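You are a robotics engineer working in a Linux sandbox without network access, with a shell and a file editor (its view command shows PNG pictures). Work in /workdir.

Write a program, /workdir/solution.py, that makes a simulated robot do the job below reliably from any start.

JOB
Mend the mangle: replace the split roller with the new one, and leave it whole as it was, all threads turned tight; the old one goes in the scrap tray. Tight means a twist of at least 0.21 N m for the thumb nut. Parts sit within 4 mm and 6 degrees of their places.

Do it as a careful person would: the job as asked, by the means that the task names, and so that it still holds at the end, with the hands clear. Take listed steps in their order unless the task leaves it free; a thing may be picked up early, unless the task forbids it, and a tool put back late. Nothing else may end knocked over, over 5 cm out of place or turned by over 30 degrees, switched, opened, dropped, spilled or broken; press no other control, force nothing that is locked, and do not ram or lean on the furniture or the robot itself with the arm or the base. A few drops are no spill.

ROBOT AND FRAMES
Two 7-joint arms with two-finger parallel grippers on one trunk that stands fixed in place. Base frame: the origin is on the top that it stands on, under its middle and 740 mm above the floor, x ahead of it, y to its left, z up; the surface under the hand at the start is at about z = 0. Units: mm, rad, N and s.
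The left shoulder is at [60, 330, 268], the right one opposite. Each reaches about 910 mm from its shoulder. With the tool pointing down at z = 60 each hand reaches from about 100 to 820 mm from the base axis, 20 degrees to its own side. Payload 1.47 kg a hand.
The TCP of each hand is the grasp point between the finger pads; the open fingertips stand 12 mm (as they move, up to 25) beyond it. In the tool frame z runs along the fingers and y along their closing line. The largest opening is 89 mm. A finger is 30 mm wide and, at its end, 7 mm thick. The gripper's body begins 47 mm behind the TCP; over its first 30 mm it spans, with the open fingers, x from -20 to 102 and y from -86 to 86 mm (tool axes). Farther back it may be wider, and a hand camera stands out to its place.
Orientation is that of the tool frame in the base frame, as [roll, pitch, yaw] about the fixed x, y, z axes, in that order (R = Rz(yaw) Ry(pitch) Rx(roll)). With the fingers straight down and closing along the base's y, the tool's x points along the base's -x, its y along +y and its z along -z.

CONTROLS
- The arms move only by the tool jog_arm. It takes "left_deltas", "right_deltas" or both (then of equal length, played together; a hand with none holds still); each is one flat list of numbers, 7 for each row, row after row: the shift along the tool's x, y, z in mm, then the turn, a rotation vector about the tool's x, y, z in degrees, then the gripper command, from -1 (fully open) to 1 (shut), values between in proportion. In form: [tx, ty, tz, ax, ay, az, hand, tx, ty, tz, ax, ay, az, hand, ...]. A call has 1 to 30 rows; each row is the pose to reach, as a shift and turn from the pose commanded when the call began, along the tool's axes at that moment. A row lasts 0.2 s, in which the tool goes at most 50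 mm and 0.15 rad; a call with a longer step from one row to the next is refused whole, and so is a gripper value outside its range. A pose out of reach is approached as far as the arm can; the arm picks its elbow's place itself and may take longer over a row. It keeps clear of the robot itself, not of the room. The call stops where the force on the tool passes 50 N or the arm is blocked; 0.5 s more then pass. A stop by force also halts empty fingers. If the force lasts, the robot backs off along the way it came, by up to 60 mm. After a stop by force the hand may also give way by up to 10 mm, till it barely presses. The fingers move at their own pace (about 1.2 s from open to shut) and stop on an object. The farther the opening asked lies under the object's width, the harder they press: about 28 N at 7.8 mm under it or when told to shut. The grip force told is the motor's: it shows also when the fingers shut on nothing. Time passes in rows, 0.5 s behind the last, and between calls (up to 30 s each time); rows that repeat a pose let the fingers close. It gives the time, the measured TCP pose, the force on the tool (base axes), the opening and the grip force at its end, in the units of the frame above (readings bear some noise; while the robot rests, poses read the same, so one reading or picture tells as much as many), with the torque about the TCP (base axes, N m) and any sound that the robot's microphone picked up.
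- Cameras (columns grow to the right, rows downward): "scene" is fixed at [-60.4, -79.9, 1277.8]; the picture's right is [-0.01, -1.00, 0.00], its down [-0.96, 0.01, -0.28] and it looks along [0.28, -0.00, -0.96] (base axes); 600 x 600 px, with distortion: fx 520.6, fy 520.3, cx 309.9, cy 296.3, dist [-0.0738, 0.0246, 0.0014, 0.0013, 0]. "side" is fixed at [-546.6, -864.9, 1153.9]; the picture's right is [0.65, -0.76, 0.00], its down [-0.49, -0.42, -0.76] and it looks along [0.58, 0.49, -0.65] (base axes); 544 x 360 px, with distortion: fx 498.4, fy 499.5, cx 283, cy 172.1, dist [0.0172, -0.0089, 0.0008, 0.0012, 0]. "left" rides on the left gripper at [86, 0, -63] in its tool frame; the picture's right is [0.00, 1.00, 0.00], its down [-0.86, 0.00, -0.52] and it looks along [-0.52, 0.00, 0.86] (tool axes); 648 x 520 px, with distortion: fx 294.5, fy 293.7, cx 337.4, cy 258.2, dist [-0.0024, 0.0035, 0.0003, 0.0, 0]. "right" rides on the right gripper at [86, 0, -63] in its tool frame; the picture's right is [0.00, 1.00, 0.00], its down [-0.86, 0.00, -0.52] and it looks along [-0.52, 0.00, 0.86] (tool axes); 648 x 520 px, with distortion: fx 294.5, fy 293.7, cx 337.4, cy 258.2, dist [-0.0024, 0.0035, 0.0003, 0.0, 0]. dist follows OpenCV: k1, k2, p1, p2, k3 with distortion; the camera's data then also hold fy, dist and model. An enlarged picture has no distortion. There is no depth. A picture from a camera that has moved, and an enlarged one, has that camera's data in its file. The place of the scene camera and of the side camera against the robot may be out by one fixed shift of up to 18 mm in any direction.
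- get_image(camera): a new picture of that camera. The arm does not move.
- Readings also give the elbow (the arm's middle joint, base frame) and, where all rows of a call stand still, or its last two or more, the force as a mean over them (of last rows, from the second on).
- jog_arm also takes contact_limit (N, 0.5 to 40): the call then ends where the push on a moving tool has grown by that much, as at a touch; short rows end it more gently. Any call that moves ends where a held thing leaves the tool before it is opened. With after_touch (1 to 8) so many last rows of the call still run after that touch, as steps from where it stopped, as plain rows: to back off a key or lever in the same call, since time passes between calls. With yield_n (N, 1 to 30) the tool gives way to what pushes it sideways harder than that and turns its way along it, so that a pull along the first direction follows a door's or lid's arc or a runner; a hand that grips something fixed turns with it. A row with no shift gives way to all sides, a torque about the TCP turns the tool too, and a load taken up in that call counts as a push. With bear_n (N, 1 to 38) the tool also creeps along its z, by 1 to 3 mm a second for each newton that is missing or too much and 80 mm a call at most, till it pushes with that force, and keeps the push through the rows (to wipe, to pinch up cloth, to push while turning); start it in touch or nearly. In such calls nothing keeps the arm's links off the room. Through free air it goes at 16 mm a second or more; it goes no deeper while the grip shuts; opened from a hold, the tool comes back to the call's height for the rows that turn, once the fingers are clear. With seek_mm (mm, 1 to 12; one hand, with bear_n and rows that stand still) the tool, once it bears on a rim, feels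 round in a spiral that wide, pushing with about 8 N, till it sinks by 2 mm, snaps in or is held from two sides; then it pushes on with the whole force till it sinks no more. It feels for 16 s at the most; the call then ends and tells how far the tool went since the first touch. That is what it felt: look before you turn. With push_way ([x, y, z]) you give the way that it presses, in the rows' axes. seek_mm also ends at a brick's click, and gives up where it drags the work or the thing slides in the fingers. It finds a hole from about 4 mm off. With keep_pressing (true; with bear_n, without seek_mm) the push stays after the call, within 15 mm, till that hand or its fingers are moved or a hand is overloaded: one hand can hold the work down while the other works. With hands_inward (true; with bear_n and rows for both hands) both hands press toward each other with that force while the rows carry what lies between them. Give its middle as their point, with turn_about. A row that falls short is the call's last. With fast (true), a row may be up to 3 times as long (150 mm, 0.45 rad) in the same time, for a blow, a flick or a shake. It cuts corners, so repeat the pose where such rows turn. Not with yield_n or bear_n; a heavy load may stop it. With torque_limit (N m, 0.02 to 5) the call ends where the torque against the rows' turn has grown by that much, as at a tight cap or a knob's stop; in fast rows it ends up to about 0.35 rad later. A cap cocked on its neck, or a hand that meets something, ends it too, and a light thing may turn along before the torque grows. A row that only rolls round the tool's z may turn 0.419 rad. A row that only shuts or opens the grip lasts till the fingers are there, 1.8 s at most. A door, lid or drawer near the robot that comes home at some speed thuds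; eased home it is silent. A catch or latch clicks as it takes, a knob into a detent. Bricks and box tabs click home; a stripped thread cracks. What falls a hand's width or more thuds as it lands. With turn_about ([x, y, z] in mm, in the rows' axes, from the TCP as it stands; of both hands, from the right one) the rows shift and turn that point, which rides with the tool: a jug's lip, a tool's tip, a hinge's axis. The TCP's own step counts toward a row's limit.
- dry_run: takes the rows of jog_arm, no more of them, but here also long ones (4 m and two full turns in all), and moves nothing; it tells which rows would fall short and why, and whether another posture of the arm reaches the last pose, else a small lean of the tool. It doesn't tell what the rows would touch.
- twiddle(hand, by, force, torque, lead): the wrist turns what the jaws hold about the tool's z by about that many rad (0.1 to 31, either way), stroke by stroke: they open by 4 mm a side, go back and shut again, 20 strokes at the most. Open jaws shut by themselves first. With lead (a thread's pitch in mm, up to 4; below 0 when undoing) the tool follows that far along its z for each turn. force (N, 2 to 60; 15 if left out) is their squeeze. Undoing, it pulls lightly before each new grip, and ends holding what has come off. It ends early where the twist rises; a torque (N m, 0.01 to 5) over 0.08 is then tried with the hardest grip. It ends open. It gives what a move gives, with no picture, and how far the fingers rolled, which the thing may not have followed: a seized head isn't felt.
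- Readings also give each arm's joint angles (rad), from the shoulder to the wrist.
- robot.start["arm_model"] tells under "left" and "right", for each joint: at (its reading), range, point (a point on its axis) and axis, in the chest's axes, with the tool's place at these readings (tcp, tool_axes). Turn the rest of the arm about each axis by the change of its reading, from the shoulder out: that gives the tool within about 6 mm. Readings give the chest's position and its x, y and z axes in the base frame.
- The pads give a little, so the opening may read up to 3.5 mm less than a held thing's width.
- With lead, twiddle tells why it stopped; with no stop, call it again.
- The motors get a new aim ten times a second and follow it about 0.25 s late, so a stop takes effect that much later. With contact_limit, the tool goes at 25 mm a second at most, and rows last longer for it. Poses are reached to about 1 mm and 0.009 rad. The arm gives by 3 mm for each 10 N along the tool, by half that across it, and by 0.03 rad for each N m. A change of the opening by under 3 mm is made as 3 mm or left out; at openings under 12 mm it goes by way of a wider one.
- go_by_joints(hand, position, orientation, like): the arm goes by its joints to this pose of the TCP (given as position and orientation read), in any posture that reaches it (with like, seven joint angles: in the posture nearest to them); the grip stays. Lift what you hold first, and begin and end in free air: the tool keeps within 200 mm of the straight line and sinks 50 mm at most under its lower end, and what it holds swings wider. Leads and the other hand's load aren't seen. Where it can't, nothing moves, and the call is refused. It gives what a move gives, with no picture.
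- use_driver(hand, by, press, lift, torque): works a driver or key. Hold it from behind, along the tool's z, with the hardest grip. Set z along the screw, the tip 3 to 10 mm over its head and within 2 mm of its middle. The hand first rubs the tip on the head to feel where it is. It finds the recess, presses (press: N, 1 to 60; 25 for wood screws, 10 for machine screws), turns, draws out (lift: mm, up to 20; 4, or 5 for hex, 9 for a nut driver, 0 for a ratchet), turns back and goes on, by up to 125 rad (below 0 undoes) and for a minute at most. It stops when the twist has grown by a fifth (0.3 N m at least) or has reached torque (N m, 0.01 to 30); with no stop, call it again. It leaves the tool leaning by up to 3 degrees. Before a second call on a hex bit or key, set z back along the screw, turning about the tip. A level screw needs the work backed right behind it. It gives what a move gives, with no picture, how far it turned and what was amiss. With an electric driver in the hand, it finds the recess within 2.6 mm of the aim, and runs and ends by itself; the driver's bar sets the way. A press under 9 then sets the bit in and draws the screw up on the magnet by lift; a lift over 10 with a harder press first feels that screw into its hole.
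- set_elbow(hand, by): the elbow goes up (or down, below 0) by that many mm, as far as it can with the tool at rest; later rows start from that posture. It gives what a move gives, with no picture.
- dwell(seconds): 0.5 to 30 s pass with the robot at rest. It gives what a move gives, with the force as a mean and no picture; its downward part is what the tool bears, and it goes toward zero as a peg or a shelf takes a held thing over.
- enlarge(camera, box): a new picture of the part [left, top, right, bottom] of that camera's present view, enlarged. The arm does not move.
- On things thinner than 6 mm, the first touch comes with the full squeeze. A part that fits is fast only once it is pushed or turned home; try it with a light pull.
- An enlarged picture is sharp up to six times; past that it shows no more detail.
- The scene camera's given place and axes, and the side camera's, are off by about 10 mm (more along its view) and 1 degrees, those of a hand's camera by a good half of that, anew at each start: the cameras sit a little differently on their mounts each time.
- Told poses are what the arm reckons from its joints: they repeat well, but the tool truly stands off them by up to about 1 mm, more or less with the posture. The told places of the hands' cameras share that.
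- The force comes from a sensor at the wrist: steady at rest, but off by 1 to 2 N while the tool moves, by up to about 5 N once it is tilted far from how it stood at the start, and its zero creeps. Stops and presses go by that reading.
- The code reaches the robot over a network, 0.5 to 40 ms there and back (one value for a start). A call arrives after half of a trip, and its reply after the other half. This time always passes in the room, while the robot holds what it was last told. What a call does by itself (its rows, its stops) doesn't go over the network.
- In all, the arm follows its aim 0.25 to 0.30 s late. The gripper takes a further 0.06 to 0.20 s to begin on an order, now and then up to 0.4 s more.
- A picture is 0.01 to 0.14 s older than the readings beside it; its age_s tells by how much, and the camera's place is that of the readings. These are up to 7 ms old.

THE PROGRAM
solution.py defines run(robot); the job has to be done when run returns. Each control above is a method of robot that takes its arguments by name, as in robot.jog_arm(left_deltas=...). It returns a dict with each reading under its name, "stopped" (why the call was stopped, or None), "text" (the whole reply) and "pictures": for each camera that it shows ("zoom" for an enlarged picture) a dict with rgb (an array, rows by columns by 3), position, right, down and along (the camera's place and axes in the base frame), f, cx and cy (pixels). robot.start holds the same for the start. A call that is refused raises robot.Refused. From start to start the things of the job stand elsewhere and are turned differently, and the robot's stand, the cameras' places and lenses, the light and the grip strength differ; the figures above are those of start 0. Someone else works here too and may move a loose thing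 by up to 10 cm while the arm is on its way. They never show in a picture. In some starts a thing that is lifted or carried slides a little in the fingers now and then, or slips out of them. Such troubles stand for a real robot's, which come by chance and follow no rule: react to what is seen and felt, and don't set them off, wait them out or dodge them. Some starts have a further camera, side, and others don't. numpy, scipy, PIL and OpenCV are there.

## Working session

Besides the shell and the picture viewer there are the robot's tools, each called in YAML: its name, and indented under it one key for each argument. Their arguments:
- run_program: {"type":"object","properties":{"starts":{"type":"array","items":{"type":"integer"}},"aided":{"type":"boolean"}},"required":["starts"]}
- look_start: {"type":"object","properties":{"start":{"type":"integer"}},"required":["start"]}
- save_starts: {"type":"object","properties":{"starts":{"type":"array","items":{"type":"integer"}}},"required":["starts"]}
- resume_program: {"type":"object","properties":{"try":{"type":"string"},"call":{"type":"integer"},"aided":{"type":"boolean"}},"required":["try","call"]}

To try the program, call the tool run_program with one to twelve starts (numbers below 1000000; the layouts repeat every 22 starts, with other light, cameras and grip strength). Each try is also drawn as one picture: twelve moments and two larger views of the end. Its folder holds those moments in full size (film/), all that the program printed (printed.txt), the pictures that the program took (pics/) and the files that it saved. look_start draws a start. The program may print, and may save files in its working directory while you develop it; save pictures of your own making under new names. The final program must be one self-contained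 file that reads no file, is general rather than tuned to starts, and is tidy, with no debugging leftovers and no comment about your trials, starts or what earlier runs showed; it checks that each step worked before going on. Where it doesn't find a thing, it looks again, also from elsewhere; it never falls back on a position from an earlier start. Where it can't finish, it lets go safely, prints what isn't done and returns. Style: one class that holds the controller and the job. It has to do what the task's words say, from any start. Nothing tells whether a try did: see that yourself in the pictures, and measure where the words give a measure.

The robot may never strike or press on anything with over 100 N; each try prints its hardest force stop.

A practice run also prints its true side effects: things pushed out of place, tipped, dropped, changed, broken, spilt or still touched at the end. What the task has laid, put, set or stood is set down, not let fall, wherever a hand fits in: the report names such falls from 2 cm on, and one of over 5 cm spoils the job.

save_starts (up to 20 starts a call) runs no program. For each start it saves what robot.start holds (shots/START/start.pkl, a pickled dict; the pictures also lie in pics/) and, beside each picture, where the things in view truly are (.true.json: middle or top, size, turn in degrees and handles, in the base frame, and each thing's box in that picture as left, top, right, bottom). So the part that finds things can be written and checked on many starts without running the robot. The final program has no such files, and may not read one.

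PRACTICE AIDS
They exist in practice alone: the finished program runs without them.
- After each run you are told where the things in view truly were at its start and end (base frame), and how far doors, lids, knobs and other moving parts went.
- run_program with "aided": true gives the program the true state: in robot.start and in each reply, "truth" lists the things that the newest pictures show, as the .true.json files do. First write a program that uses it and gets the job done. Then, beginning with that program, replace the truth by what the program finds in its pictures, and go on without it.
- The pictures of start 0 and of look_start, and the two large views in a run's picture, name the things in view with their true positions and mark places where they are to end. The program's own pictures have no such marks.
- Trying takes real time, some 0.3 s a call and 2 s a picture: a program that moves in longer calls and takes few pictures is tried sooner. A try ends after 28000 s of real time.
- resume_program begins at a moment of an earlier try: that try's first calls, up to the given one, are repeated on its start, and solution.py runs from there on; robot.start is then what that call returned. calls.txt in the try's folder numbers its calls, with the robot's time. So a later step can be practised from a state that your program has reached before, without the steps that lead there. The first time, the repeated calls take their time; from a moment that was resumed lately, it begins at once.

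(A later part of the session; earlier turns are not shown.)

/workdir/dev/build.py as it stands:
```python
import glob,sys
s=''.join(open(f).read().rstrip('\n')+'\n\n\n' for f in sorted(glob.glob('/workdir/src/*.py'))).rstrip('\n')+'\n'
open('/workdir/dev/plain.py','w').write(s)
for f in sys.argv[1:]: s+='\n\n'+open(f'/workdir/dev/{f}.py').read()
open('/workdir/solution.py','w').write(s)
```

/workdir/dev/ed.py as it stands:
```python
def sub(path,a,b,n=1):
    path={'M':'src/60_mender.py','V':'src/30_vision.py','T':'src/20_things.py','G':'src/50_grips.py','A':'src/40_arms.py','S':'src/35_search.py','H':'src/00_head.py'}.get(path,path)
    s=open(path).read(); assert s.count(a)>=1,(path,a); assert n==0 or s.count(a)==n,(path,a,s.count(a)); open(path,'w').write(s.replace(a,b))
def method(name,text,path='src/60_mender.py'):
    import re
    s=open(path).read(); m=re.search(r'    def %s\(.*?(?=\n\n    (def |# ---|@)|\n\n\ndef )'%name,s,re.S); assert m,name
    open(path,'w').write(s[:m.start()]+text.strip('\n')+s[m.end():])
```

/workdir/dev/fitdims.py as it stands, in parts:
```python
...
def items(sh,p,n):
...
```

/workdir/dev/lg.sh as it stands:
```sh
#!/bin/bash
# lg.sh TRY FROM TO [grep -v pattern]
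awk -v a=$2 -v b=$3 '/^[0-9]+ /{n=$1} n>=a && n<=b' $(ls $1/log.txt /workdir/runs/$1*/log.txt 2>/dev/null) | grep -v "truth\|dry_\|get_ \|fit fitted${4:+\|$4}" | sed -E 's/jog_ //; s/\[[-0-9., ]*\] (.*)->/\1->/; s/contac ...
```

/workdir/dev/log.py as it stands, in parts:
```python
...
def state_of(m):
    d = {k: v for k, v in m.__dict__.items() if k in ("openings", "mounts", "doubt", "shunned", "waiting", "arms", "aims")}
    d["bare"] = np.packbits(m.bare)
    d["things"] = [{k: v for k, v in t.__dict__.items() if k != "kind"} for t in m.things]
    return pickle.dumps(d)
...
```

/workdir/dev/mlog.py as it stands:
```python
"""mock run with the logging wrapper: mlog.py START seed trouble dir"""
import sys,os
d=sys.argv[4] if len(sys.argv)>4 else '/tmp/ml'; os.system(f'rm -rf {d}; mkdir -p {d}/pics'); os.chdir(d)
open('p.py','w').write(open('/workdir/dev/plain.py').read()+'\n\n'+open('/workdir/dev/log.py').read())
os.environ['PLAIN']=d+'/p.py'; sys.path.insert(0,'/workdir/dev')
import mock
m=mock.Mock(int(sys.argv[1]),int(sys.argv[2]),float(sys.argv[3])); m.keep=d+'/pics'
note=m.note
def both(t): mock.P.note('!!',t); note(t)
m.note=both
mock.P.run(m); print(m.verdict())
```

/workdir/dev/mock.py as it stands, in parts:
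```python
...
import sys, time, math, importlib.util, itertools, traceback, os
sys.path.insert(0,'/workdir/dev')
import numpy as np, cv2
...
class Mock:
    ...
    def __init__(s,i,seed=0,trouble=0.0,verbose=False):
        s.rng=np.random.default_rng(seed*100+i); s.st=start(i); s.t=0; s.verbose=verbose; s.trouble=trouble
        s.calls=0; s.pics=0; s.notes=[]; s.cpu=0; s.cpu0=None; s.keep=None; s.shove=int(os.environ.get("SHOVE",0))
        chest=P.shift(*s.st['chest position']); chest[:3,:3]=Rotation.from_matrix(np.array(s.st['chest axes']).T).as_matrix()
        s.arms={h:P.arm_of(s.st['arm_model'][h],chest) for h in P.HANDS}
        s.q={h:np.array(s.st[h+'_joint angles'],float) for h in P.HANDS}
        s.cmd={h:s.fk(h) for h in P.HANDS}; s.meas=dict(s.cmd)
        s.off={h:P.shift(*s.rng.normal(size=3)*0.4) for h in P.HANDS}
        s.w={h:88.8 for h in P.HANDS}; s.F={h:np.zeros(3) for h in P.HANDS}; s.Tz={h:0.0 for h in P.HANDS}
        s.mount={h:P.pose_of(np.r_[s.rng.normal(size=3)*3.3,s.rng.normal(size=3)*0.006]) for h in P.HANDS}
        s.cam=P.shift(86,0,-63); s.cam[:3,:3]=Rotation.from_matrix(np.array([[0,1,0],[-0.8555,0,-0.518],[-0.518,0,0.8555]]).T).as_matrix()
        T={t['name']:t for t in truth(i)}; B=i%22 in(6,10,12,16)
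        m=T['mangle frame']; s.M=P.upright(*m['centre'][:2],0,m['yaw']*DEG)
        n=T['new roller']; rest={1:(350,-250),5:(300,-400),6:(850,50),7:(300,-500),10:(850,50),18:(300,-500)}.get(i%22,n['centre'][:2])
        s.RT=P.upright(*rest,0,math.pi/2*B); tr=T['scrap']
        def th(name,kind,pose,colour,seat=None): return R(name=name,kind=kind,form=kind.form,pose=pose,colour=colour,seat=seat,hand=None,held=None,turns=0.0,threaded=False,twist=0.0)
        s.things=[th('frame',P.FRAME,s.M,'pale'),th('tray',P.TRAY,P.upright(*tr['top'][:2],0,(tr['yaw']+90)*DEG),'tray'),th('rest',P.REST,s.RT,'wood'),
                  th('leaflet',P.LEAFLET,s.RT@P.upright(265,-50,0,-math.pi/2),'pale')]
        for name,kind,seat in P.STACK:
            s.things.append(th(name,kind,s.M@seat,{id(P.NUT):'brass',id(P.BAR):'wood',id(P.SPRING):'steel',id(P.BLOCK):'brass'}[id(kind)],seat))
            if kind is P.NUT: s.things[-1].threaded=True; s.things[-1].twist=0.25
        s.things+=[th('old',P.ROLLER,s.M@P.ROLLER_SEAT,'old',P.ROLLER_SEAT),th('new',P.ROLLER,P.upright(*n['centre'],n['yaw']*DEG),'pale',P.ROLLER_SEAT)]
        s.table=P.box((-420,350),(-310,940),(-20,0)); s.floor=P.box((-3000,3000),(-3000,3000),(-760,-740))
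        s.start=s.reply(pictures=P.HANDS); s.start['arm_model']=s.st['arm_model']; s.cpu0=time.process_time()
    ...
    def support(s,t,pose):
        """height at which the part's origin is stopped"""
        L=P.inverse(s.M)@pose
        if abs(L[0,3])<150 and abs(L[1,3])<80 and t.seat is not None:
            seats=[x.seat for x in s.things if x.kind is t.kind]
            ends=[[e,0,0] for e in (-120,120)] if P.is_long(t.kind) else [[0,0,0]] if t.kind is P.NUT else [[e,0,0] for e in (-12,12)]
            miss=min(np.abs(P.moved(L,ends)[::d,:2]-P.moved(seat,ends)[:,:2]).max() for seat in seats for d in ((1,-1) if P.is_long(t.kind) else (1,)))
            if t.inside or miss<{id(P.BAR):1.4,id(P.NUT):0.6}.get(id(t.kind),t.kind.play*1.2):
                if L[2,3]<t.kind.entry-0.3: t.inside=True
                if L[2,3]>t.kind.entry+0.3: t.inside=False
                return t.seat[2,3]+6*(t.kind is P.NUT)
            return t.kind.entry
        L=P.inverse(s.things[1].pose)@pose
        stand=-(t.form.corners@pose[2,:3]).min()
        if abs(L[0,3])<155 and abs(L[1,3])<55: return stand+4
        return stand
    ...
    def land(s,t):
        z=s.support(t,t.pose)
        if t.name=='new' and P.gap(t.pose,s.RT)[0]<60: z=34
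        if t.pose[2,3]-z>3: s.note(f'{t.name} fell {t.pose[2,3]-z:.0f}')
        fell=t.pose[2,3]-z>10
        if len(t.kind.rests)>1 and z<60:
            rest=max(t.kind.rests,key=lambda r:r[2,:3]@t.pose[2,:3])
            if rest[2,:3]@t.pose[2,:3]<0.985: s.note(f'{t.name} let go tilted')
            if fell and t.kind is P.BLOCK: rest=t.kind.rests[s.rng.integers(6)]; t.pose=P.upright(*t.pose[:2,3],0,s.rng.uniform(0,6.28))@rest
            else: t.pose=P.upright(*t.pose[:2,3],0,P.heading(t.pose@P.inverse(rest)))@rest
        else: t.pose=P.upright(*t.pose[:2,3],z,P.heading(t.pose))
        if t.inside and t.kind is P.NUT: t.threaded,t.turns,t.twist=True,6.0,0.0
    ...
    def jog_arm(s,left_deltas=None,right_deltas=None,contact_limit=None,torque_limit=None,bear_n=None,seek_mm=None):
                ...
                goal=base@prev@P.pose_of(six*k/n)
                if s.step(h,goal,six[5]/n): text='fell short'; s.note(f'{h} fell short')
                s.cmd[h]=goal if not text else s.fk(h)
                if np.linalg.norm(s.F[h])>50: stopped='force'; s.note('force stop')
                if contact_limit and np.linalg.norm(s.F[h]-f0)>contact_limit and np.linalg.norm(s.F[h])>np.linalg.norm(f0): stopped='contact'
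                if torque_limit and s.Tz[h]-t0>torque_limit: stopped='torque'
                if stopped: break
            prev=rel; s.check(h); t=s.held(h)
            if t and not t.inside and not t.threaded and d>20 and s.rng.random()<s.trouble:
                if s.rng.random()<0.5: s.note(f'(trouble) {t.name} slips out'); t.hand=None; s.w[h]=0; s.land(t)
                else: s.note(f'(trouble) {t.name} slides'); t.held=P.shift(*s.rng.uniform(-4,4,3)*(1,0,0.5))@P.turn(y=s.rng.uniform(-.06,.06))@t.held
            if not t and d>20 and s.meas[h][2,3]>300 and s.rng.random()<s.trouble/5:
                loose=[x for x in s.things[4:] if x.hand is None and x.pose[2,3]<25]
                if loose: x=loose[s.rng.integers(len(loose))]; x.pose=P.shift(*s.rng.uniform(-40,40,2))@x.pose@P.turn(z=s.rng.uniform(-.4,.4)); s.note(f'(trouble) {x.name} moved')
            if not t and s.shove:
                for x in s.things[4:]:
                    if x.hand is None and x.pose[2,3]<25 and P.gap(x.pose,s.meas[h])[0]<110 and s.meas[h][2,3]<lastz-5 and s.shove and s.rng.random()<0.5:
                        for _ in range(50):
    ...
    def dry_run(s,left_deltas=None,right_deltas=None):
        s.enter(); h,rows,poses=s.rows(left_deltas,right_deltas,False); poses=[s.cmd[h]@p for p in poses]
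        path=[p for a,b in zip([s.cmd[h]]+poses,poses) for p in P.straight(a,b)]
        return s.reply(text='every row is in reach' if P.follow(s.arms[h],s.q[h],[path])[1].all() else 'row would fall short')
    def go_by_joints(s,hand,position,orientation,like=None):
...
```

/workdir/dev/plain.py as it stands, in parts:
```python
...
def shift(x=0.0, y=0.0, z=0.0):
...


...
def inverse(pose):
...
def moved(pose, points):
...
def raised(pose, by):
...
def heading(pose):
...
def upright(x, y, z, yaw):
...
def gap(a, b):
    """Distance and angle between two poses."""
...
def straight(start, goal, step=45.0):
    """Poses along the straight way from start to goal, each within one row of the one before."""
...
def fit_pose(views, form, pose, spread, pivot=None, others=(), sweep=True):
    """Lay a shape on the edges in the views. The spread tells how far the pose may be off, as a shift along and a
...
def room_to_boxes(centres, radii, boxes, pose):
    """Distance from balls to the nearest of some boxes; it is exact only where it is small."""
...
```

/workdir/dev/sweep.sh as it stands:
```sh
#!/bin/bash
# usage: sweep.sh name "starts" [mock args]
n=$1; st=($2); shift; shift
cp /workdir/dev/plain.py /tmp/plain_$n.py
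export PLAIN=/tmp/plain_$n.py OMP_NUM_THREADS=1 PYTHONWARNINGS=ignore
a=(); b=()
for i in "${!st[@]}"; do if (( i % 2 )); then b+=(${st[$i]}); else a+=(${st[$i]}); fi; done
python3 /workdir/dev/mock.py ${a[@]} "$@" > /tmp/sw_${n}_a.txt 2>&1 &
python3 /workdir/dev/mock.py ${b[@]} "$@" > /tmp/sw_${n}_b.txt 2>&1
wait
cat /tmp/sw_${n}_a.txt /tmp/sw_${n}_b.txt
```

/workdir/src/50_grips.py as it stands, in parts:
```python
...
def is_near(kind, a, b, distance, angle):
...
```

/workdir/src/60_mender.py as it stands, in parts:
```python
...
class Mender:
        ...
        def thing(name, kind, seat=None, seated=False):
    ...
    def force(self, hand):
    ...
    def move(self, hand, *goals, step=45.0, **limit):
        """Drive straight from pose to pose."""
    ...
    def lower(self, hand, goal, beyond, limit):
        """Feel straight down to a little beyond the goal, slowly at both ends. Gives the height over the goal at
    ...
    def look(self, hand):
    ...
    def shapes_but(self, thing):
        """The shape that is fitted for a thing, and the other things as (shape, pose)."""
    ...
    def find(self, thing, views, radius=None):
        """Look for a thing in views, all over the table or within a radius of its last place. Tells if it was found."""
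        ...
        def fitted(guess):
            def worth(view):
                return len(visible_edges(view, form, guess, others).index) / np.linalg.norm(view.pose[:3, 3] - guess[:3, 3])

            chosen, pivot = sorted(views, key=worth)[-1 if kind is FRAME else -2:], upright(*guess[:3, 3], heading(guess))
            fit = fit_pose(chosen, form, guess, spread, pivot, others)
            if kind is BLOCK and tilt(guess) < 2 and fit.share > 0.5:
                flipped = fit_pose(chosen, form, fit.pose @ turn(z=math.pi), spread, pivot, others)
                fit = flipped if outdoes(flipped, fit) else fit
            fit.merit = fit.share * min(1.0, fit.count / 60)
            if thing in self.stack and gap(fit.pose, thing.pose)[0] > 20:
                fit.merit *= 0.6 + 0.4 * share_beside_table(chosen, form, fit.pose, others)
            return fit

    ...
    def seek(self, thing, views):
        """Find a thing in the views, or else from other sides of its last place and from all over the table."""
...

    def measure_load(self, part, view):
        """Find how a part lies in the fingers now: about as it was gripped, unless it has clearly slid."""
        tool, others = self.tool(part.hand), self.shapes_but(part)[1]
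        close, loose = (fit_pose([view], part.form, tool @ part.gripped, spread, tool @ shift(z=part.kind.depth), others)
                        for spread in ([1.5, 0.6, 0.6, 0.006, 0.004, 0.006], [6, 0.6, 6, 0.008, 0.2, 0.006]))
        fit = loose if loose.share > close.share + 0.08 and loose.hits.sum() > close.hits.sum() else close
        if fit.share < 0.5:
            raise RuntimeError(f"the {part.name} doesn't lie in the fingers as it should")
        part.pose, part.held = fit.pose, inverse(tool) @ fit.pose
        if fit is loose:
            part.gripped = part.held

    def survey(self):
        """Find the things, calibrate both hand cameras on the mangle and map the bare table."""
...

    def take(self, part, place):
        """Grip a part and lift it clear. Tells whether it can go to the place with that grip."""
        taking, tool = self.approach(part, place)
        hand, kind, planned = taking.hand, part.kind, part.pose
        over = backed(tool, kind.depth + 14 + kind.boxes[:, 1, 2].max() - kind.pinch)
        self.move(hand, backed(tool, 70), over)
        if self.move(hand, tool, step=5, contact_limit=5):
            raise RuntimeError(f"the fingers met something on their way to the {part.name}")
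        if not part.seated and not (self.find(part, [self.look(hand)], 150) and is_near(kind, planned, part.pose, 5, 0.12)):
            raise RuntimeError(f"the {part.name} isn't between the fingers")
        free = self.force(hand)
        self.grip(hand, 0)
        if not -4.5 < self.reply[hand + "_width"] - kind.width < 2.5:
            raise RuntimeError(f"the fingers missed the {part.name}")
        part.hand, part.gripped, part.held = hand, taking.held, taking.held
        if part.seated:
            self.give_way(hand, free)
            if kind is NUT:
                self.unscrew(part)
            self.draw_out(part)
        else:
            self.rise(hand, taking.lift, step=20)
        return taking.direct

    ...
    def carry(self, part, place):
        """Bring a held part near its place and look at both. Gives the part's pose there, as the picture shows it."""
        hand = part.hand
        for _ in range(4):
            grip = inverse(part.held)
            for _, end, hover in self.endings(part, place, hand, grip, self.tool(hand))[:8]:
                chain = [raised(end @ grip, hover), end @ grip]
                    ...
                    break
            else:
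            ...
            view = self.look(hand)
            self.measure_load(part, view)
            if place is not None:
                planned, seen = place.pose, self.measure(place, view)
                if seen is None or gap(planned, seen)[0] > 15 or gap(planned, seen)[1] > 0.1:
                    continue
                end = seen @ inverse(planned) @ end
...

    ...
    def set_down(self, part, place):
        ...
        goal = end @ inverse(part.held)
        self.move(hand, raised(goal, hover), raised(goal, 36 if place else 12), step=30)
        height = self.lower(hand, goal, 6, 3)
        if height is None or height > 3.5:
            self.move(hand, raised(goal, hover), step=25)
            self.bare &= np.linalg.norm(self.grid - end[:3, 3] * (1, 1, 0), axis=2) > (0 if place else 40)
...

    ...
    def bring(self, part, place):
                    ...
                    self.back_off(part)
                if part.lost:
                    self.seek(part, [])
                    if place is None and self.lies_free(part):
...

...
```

View /workdir/pics/m.png

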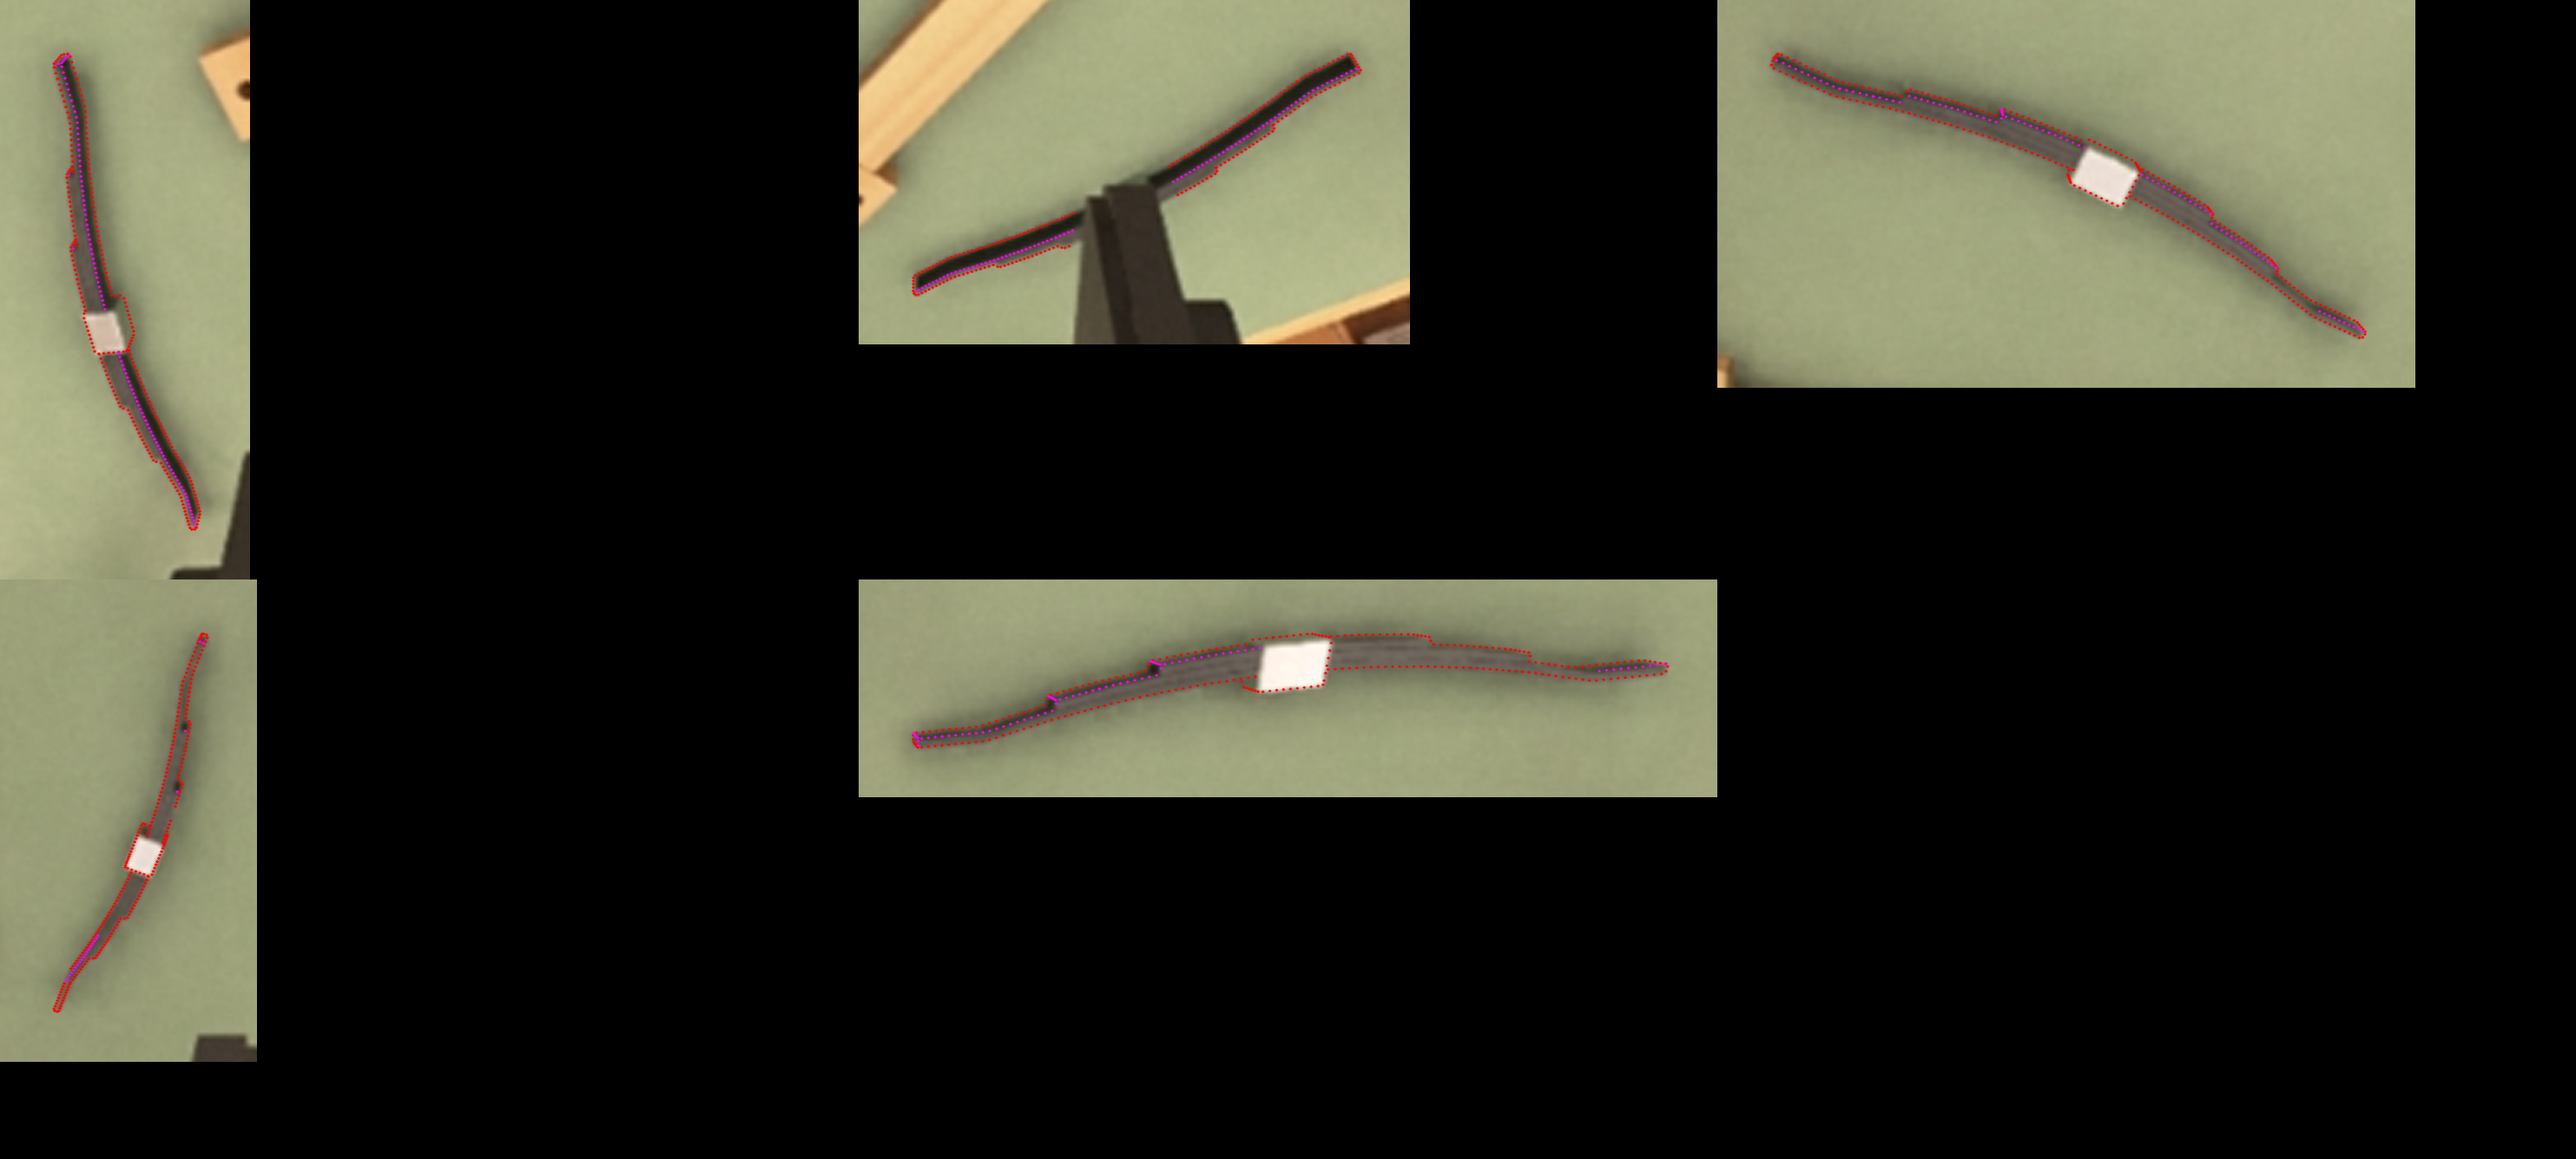

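```bash
cd /workdir; cat > /tmp/e.py <<'E'
import sys; sys.path.insert(0,'/workdir/dev')
from ed import *
sub('M','''            if thing in self.stack and gap(fit.pose, thing.pose)[0] > 20:''','''            if any(thing is part for part in self.stack) and (thing.lost or gap(fit.pose, thing.pose)[0] > 20):''')
k='dev/mock.py'
sub(k,'''            if fell and t.kind is P.BLOCK: rest=t.kind.rests[s.rng.integers(6)]; t.pose=P.upright(*t.pose[:2,3],0,s.rng.uniform(0,6.28))@rest''',
'''            if fell and t.kind is P.SPRING: t.pose=P.upright(*t.pose[:2,3],0,P.heading(t.pose)+s.rng.normal()*0.2+math.pi*s.rng.integers(2))@t.kind.rests[1]
            elif fell: rest=t.kind.rests[s.rng.integers(len(t.kind.rests))]; t.pose=P.upright(*t.pose[:2,3],0,s.rng.uniform(0,6.28))@rest''')
sub(k,'''            if t and not t.inside and not t.threaded and d>20 and s.rng.random()<s.trouble:
                if s.rng.random()<0.5: s.note''','''            forced=t and any(f in t.name for f in s.force) and t.pose[2,3]<120 and d>25 and all(P.room_to_boxes(P.moved(t.pose,t.form.points)*(1,1,0)+(0,0,3),np.zeros(len(t.form.points)),o.kind.boxes,o.pose).min()>12 for o in s.things if o is not t) and s.rng.random()<0.6
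            if forced: s.force.remove(next(f for f in s.force if f in t.name))
            if t and not t.inside and not t.threaded and d>20 and (forced or s.rng.random()<s.trouble):
                if forced or s.rng.random()<0.5: s.note''')
sub(k,'''s.keep=None; s.shove''','''s.keep=None; s.force=os.environ.get("FORCE","").split(); s.shove''')
sub(k,'''        path=[p for a,b in zip([s.cmd[h]]+poses,poses) for p in P.straight(a,b)]
''','''        path=[p for a,b in zip([s.cmd[h]]+poses,poses) for p in P.straight(a,b)]; s.calls-=0
''')
sub('dev/log.py','''    d["things"] = [{k: v for k, v in t.__dict__.items() if k != "kind"}''','''    d["things"] = [{k: v for k, v in t.__dict__.items() if k not in ("kind", "form")}''')
E
python3 /tmp/e.py && python3 dev/build.py && time FORCE=spring dev/sweep.sh A "$(seq 0 21)" 2>&1 | cut -c1-170
```

```text
   !! call 116 t 221 (trouble) leaf spring slips out
   !! call 116 t 221 leaf spring fell 81
    116 Trying again: the leaf spring has slipped out of the fingers.
    184 Trying again: the new roller isn't between the fingers.
== start 0: bad [] notes 2 sim 598 cpu 17 calls 359 pics 56 real 31
   !! call 122 t 228 (trouble) leaf spring slips out
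   !! call 122 t 228 leaf spring fell 114
    122 Trying again: the leaf spring has slipped out of the fingers.
== start 2: bad [] notes 2 sim 586 cpu 19 calls 352 pics 55 real 33
   !! call 111 t 219 (trouble) leaf spring slips out
   !! call 111 t 219 leaf spring fell 115
    111 Trying again: the leaf spring has slipped out of the fingers.
== start 4: bad [] notes 2 sim 586 cpu 17 calls 354 pics 56 real 31
   !! call 114 t 219 (trouble) leaf spring slips out
   !! call 114 t 219 leaf spring fell 59
    114 Trying again: the leaf spring has slipped out of the fingers.
   !! call 191 t 316 right link 6 hits new by 1.5
   !! call 191 t 317 right link 6 hits new by 1.6
   !! call 191 t 317 right link 6 hits new by 1.7
   !! call 191 t 317 right link 6 hits new by 2.1
== start 6: bad [] notes 6 sim 567 cpu 17 calls 344 pics 56 real 31
   !! call 236 t 391 (trouble) leaf spring slips out
   !! call 236 t 391 leaf spring fell 79
    236 Trying again: the leaf spring has slipped out of the fingers.
== start 8: bad [] notes 2 sim 624 cpu 18 calls 363 pics 59 real 32
   !! call 116 t 225 (trouble) leaf spring slips out
   !! call 116 t 225 leaf spring fell 60
    116 Trying again: the leaf spring has slipped out of the fingers.
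   !! call 184 t 324 right link 6 hits new by 1.7
   !! call 184 t 325 right link 6 hits new by 1.8
== start 10: bad [] notes 4 sim 606 cpu 18 calls 351 pics 53 real 32
   !! call 125 t 231 (trouble) leaf spring slips out
   !! call 125 t 231 leaf spring fell 113
    125 Trying again: the leaf spring has slipped out of the fingers.
== start 12: bad [] notes 2 sim 602 cpu 18 calls 358 pics 53 real 32
   !! call 115 t 227 (trouble) leaf spring slips out
   !! call 115 t 227 leaf spring fell 79
    115 Trying again: the leaf spring has slipped out of the fingers.
== start 14: bad [] notes 2 sim 614 cpu 15 calls 356 pics 53 real 29
== start 16: bad [] notes 0 sim 589 cpu 15 calls 354 pics 56 real 28
   !! call 112 t 216 (trouble) leaf spring slips out
   !! call 112 t 216 leaf spring fell 111
    112 Trying again: the leaf spring has slipped out of the fingers.
== start 18: bad [] notes 2 sim 560 cpu 15 calls 346 pics 53 real 27
   !! call 111 t 215 (trouble) leaf spring slips out
   !! call 111 t 215 leaf spring fell 79
    111 Trying again: the leaf spring has slipped out of the fingers.
== start 20: bad [] notes 2 sim 587 cpu 15 calls 345 pics 54 real 28
   !! call 238 t 374 (trouble) leaf spring slips out
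   !! call 238 t 374 leaf spring fell 97
    238 Trying again: the leaf spring has slipped out of the fingers.
== start 1: bad [] notes 2 sim 577 cpu 18 calls 358 pics 57 real 32
   !! call 114 t 219 (trouble) leaf spring slips out
   !! call 114 t 219 leaf spring fell 96
    114 Trying again: the leaf spring has slipped out of the fingers.
== start 3: bad [] notes 2 sim 558 cpu 17 calls 335 pics 53 real 30
   !! call 115 t 218 (trouble) leaf spring slips out
   !! call 115 t 218 leaf spring fell 78
    115 Trying again: the leaf spring has slipped out of the fingers.
   !! call 190 t 323 left link 6 hits new by 2.7
   !! call 319 t 509 force stop
    319 Trying again: the left arm was stopped: force.
    321 Trying again: the left arm fell short of its way.
    344 Trying again: the left arm was stopped: force.
    346 Trying again: the left arm fell short of its way.
    366 Trying again: the left arm was stopped: force.
    368 Trying again: the left arm fell short of its way.
    377 Stopped: the first thumb nut couldn't be brought to its place. Not done: put back the first thumb nut.
== start 5: bad ['second thumb nut'] notes 4 sim 573 cpu 19 calls 380 pics 58 real 32
   !! call 109 t 211 (trouble) leaf spring slips out
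   !! call 109 t 211 leaf spring fell 114
    109 Trying again: the leaf spring has slipped out of the fingers.
== start 7: bad [] notes 2 sim 565 cpu 17 calls 343 pics 56 real 30
   !! call 114 t 221 (trouble) leaf spring slips out
   !! call 114 t 221 leaf spring fell 61
    114 Trying again: the leaf spring has slipped out of the fingers.
== start 9: bad [] notes 2 sim 597 cpu 19 calls 347 pics 53 real 33
   !! call 108 t 212 (trouble) leaf spring slips out
   !! call 108 t 212 leaf spring fell 101
    108 Trying again: the leaf spring has slipped out of the fingers.
== start 11: bad [] notes 2 sim 560 cpu 16 calls 335 pics 53 real 29
   !! call 76 t 159 left fell short
   !! call 116 t 222 (trouble) leaf spring slips out
   !! call 116 t 222 leaf spring fell 92
    116 Trying again: the leaf spring has slipped out of the fingers.
== start 13: bad [] notes 3 sim 595 cpu 19 calls 351 pics 57 real 32
   !! call 246 t 399 (trouble) leaf spring slips out
   !! call 246 t 399 leaf spring fell 87
    246 Trying again: the leaf spring has slipped out of the fingers.
== start 15: bad [] notes 2 sim 616 cpu 18 calls 372 pics 60 real 32
   !! call 111 t 219 (trouble) leaf spring slips out
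   !! call 111 t 219 leaf spring fell 92
    111 Trying again: the leaf spring has slipped out of the fingers.
== start 17: bad [] notes 2 sim 570 cpu 15 calls 337 pics 53 real 28
   !! call 111 t 220 (trouble) leaf spring slips out
   !! call 111 t 220 leaf spring fell 112
    111 Trying again: the leaf spring has slipped out of the fingers.
== start 19: bad [] notes 2 sim 578 cpu 15 calls 341 pics 53 real 28
   !! call 111 t 220 (trouble) leaf spring slips out
   !! call 111 t 220 leaf spring fell 60
    111 Trying again: the leaf spring has slipped out of the fingers.
== start 21: bad [] notes 2 sim 557 cpu 15 calls 329 pics 53 real 27
real	5m36.694s
user	10m51.315s
sys	0m13.162s
```

```bash
cd /workdir; export OMP_NUM_THREADS=1 PYTHONWARNINGS=ignore; (FORCE=spring python3 dev/mlog.py 5 0 0 /tmp/ml5 >/dev/null 2>&1 & FORCE=spring python3 dev/mlog.py 0 0 0 /tmp/ml0 > /dev/null 2>&1; wait); W=200 dev/lg.sh /tmp/ml5 296 322; W=200 dev/lg.sh /tmp/ml0 178 190
```

```text
296 t479 L screw_on>stroke 30r {'tl': 0.1} -> [211.0,-104.6,245.8] (0.3 -0.0 120.8) F[2.3,-0.7,-1.6] T[0,0,0.0] w30 
297 t486 L screw_on>stroke 30r {'tl': 0.1} -> [210.6,-104.1,245.2] (0.2 0.2 121.1) F[1.4,3.7,-0.8] T[0,0,-0.0] w30 
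298 t491 L screw_on>stroke 30r {'tl': 0.1} -> [210.7,-104.2,244.8] (0.1 0.1 77.5) F[-2.0,0.7,-2.7] T[0,0,np.float64(-0.1)] w30 torque
299 t492 L screw_on>tighten 4r -> [210.5,-104.3,245.2] (0.1 -0.1 93.3) F[-0.5,-0.1,0.4] T[0,0,-0.0] w40.0 
300 t493 L tighten>grip 1r -> [210.5,-104.3,245.2] (0.2 -0.0 93.0) F[-0.3,2.2,1.4] T[0,0,np.float64(-0.1)] w30 
301 t494 L screw_on>tighten 2r {'tl': 0.28} -> [210.4,-104.3,245.2] (0.0 -0.0 89.2) F[-0.7,0.3,1.9] T[0,0,np.float64(-0.14)] w30 
302 t495 L screw_on>tighten 2r {'tl': 0.28} -> [210.3,-104.0,245.2] (-0.0 0.4 85.2) F[1.1,1.0,2.9] T[0,0,np.float64(-0.18)] w30 
303 t496 L screw_on>tighten 2r {'tl': 0.28} -> [210.3,-104.1,245.2] (-0.0 0.2 81.1) F[-1.0,2.6,2.6] T[0,0,np.float64(-0.22)] w30 
304 t496 L screw_on>tighten 2r {'tl': 0.28} -> [210.2,-104.1,245.2] (0.0 0.0 77.2) F[-3.8,-0.2,-1.3] T[0,0,np.float64(-0.27)] w30 
305 t497 L screw_on>tighten 2r {'tl': 0.28} -> [210.1,-104.1,245.2] (-0.2 -0.0 73.1) F[-3.7,0.1,1.7] T[0,0,np.float64(-0.31)] w30 
306 t498 L let_go>grip 1r -> [210.1,-104.1,244.9] (-0.0 -0.3 73.2) F[-0.2,-0.2,0.3] T[0,0,-0.01] w42.0 
307 t499 L let_go>move 3r -> [211.0,-104.3,324.9] (0.3 0.1 73.2) F[0.3,0.5,0.6] T[0,0,-0.0] w42.0 
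 fit measure_mangle FRAME [308] (168.4 10.5 0.2 | -0.1 -0.1 101.0) moved [ 0.09 -0.16 0.15] [-0.1 -0.11 -0.03] share 0.97 n 316
 mangle (168.3 10.4 0.0 | -0.0 0.0 101.0) seen (168.2 10.2 0.2 | 0.0 0.0 101.0) mount [-1.82 -2.54 2.76] [ 0.48 0.1 -0.42]
 fit sits NUT [308] (210.8 -103.4 218.0 | 0.0 -0.0 -79.0) moved [-0.37 0.3 -0.13] [ 0.01 -0. 0. ] share 0.98 n 84
 fit sits NUT [308] (210.8 -103.6 217.7 | 0.2 -0.1 -79.0) moved [-0.18 0.25 -0.49] [ 0.23 -0.13 0.02] share 0.98 n 84
##### Done: put back the second thumb nut.
310 t503 L approach>go 12r -> [351.6,131.8,107.7] (0.1 0.2 10.7) F[0.2,-0.3,0.2] T[0,0,0.0] w42.0 
 find first thumb nut True 150 [311] (352.1 132.1 -0.0 | 0.0 -0.0 -51.9) was (352.0 132.0 0.0 | 0.0 0.0 -49.2) shares [1.0]
313 t504 L take>move 2r -> [352.1,132.2,65.1] (-0.1 0.3 10.8) F[-0.2,-0.4,0.1] T[0,0,-0.01] w42.0 
314 t506 L take>move 8r {'cl': 5} -> [351.9,132.6,28.1] (-0.0 -0.1 10.9) F[0.5,0.3,0.3] T[0,0,-0.0] w42.0 
 find first thumb nut True 150 [315] (351.9 132.1 -0.0 | 0.0 -0.0 -51.7) was (352.1 132.1 -0.0 | 0.0 -0.0 -51.9) shares [1.0,0.26]
316 t507 L take>grip 1r -> [352.1,132.4,28.1] (0.1 0.3 10.7) F[-0.4,0.1,0.5] T[0,0,-0.0] w30 
317 t508 L rise>move 4r -> [351.3,131.6,88.2] (-0.1 -0.1 10.9) F[0.4,0.1,-0.3] T[0,0,0.01] w30 
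 !! force stop
319 t510 L carry>go 10r -> [230.3,102.2,262.1] (-0.1 -0.1 -4.0) F[0.2,-0.2,117.4] T[0,0,-0.01] w30 force
##### Trying again: the left arm was stopped: force.
321 t511 L bring>back_off 3r -> [230.8,102.3,301.1] (0.0 -0.1 -4.0) F[0.2,-0.1,-0.3] T[0,0,-0.0] w30 
##### Trying again: the left arm fell short of its way.
179 t305 R approach>go 13r -> [240.6,-399.8,125.7] (0.1 -0.1 -179.8) F[0.4,0.1,-0.1] T[0,0,-0.0] w56.0 
 find new roller True 150 [180] (300.1 -399.7 33.8 | 0.0 -0.1 -0.1) was (300.0 -399.5 33.7 | -0.0 0.0 -0.0) shares [0.99,0.49,0.48]
182 t306 R take>move 3r -> [300.7,-399.0,94.0] (-0.1 0.1 -179.8) F[-0.2,-0.3,-0.1] T[0,0,0.01] w56.0 
183 t309 R take>move 10r {'cl': 5} -> [300.4,-398.9,46.0] (0.0 0.2 179.9) F[-0.0,-0.6,0.5] T[0,0,0.0] w56.0 
 find new roller True 150 [184] (292.9 -400.7 36.7 | 0.0 0.0 -0.0) was (300.1 -399.7 33.8 | 0.0 -0.1 -0.1) shares [0.81,0.8,0.77]
##### Trying again: the new roller isn't between the fingers.
185 t310 R back_off>grip 1r -> [299.9,-399.1,45.3] (-0.1 0.1 179.8) F[-0.3,0.0,0.1] T[0,0,-0.01] w56.0 
187 t311 R bring>back_off 3r -> [300.2,-398.7,121.4] (-0.1 0.3 180.0) F[0.1,-0.1,-0.2] T[0,0,0.0] w56.0 
189 t312 R approach>go 4r -> [233.1,-400.9,129.2] (-0.2 -0.1 179.9) F[-0.3,-0.1,-0.1] T[0,0,-0.0] w56.0 
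 find new roller True 150 [190] (300.1 -399.8 33.7 | 0.0 -0.0 -0.0) was (292.9 -400.7 36.7 | 0.0 0.0 -0.0) shares [0.99,0.53,0.5]
```

```bash
cd /workdir; cat > /tmp/e.py <<'E'
import sys; sys.path.insert(0,'/workdir/dev')
from ed import *
sub('M','''        if not part.seated and not (self.find(part, [self.look(hand)], 150) and is_near(kind, planned, part.pose, 5, 0.12)):
''','''        if not part.seated and not self.has_stayed(part, self.look(hand)):
''')
sub('M','''        hand, kind, planned = taking.hand, part.kind, part.pose
''','''        hand, kind = taking.hand, part.kind
''')
sub('M','''    def take(self, part, place):''','''    def has_stayed(self, part, view):
        """Whether a view shows a loose part where it was seen last."""
        before, others = part.pose, self.shapes_but(part)[1]
        if fit_pose([view], part.form, before, [1.5, 1.5, 1, 0.01, 0.01, 0.02], others=others).share > 0.65:
            return True
        return self.find(part, [view], 150) and is_near(part.kind, before, part.pose, 5, 0.12)

    def take(self, part, place):''')
method('measure_load','''
    def measure_load(self, part, view):
        """Find how a part lies in the fingers now: about as it was gripped, unless it has clearly slid."""
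        tool, others, best = self.tool(part.hand), self.shapes_but(part)[1], None
        for spread in ([1.5, 0.6, 0.6, 0.006, 0.004, 0.006], [6, 0.6, 6, 0.008, 0.2, 0.006], [14, 0.6, 8, 0.008, 0.08, 0.006]):
            fit = fit_pose([view], part.form, tool @ part.gripped, spread, tool @ shift(z=part.kind.depth), others)
            if best is None or fit.share > best.share + 0.08 and fit.hits.sum() > best.hits.sum():
                best, slid = fit, best is not None
        part.lost = best.share < 0.5
        if not part.lost:
            part.pose, part.held = best.pose, inverse(tool) @ best.pose
            part.gripped = part.held if slid else part.gripped
''')
sub('M','''            self.measure_load(part, view)
            if place is not None:
''','''            self.measure_load(part, view)
            if place is not None:
                if part.lost:
                    raise RuntimeError(f"the {part.name} doesn't lie in the fingers as it should")
''')
sub('M','''        self.move(hand, raised(goal, hover), raised(goal, 36 if place else 12), step=30)
        height = self.lower(hand, goal, 6, 3)
        if height is None or height > 3.5:
''','''        doubt = 25 * part.lost
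        self.move(hand, raised(goal, hover), raised(goal, (36 if place else 12) + doubt), step=30)
        height = self.lower(hand, goal, 6, 3)
        if height is None or height > 3.5 + doubt:
''')
sub('M','''                if part.lost:
                    self.seek(part, [])''','''                if part.lost and not part.hand:
                    self.seek(part, [])''')
k='dev/mock.py'
sub(k,'''            return t.kind.entry
''','''            if miss<25: return t.kind.entry
''')
E
python3 /tmp/e.py && python3 dev/build.py && time FORCE="nut block" dev/sweep.sh A "0 1 2 3 4 5 6 7 10 13" -s 1 2>&1 | cut -c1-170
```

```text
   !! call 58 t 122 (trouble) second thumb nut slips out
   !! call 58 t 122 second thumb nut fell 100
    58 Trying again: the first thumb nut has slipped out of the fingers.
   !! call 136 t 247 (trouble) second bearing block slips out
   !! call 136 t 247 second bearing block fell 115
    136 Trying again: the first bearing block has slipped out of the fingers.
    501 Stopped: the first thumb nut couldn't be brought to its place. Not done: put back the first thumb nut.
== start 0: bad ['second thumb nut'] notes 4 sim 720 cpu 55 calls 503 pics 87 real 70
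   !! call 49 t 99 (trouble) second thumb nut slips out
   !! call 49 t 99 second thumb nut fell 60
    49 Trying again: the first thumb nut has slipped out of the fingers.
   !! call 128 t 229 (trouble) second bearing block slips out
   !! call 128 t 229 second bearing block fell 60
    128 Trying again: the first bearing block has slipped out of the fingers.
== start 2: bad [] notes 4 sim 601 cpu 23 calls 369 pics 59 real 37
   !! call 129 t 242 (trouble) second bearing block slips out
   !! call 129 t 242 second bearing block fell 115
    129 Trying again: the first bearing block has slipped out of the fingers.
   !! call 354 t 561 (trouble) second thumb nut slips out
   !! call 354 t 561 second thumb nut fell 92
    354 Trying again: the first thumb nut has slipped out of the fingers.
    491 Stopped: the first thumb nut couldn't be brought to its place. Not done: put back the first thumb nut.
== start 4: bad ['second thumb nut'] notes 4 sim 709 cpu 53 calls 493 pics 86 real 68
   !! call 50 t 111 (trouble) first thumb nut slips out
   !! call 50 t 111 first thumb nut fell 99
    50 Trying again: the first thumb nut has slipped out of the fingers.
   !! call 127 t 233 (trouble) first bearing block slips out
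   !! call 127 t 233 first bearing block fell 109
    127 Trying again: the first bearing block has slipped out of the fingers.
   !! call 191 t 317 right link 6 hits new by 1.7
    462 Stopped: the first thumb nut couldn't be brought to its place. Not done: put back the first thumb nut.
== start 6: bad ['first thumb nut'] notes 5 sim 651 cpu 40 calls 464 pics 80 real 54
   !! call 52 t 112 (trouble) second thumb nut slips out
   !! call 52 t 112 second thumb nut fell 93
    52 Trying again: the first thumb nut has slipped out of the fingers.
   !! call 137 t 250 (trouble) second bearing block slips out
   !! call 137 t 250 second bearing block fell 59
    137 Trying again: the first bearing block has slipped out of the fingers.
   !! call 188 t 319 right link 6 hits new by 2.1
    476 Stopped: the first thumb nut couldn't be brought to its place. Not done: put back the first thumb nut.
== start 10: bad ['second thumb nut'] notes 5 sim 701 cpu 52 calls 479 pics 80 real 65
   !! call 53 t 102 (trouble) second thumb nut slips out
   !! call 53 t 102 second thumb nut fell 104
    53 Trying again: the first thumb nut has slipped out of the fingers.
   !! call 132 t 231 (trouble) second bearing block slips out
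   !! call 132 t 231 second bearing block fell 61
    132 Trying again: the first bearing block has slipped out of the fingers.
    499 Stopped: the first thumb nut couldn't be brought to its place. Not done: put back the first thumb nut.
== start 1: bad ['second thumb nut'] notes 4 sim 696 cpu 45 calls 501 pics 83 real 60
   !! call 51 t 112 (trouble) second thumb nut slips out
   !! call 51 t 112 second thumb nut fell 98
    51 Trying again: the first thumb nut has slipped out of the fingers.
   !! call 128 t 243 (trouble) second bearing block slips out
   !! call 128 t 243 second bearing block fell 76
    128 Trying again: the first bearing block has slipped out of the fingers.
== start 3: bad [] notes 4 sim 601 cpu 18 calls 359 pics 56 real 31
   !! call 83 t 180 (trouble) first thumb nut slips out
   !! call 83 t 180 first thumb nut fell 93
    83 Trying again: the second thumb nut has slipped out of the fingers.
   !! call 148 t 260 (trouble) first bearing block slips out
   !! call 148 t 260 first bearing block fell 79
    148 Trying again: the second bearing block has slipped out of the fingers.
   !! call 203 t 342 left link 6 hits new by 2.2
== start 5: bad [] notes 5 sim 602 cpu 23 calls 367 pics 59 real 36
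   !! call 52 t 108 (trouble) second thumb nut slips out
   !! call 52 t 108 second thumb nut fell 99
    52 Trying again: the first thumb nut has slipped out of the fingers.
   !! call 132 t 243 (trouble) second bearing block slips out
   !! call 132 t 243 second bearing block fell 59
    132 Trying again: the first bearing block has slipped out of the fingers.
== start 7: bad [] notes 4 sim 627 cpu 20 calls 376 pics 57 real 34
   !! call 52 t 113 (trouble) second thumb nut slips out
   !! call 52 t 113 second thumb nut fell 98
    52 Trying again: the first thumb nut has slipped out of the fingers.
   !! call 217 t 370 (trouble) second bearing block slips out
   !! call 217 t 370 second bearing block fell 92
    217 Trying again: the first bearing block has slipped out of the fingers.
    480 Stopped: the first thumb nut couldn't be brought to its place. Not done: put back the first thumb nut.
== start 13: bad ['second thumb nut'] notes 4 sim 700 cpu 47 calls 482 pics 82 real 61
real	4m54.591s
user	8m21.035s
sys	0m12.316s
```

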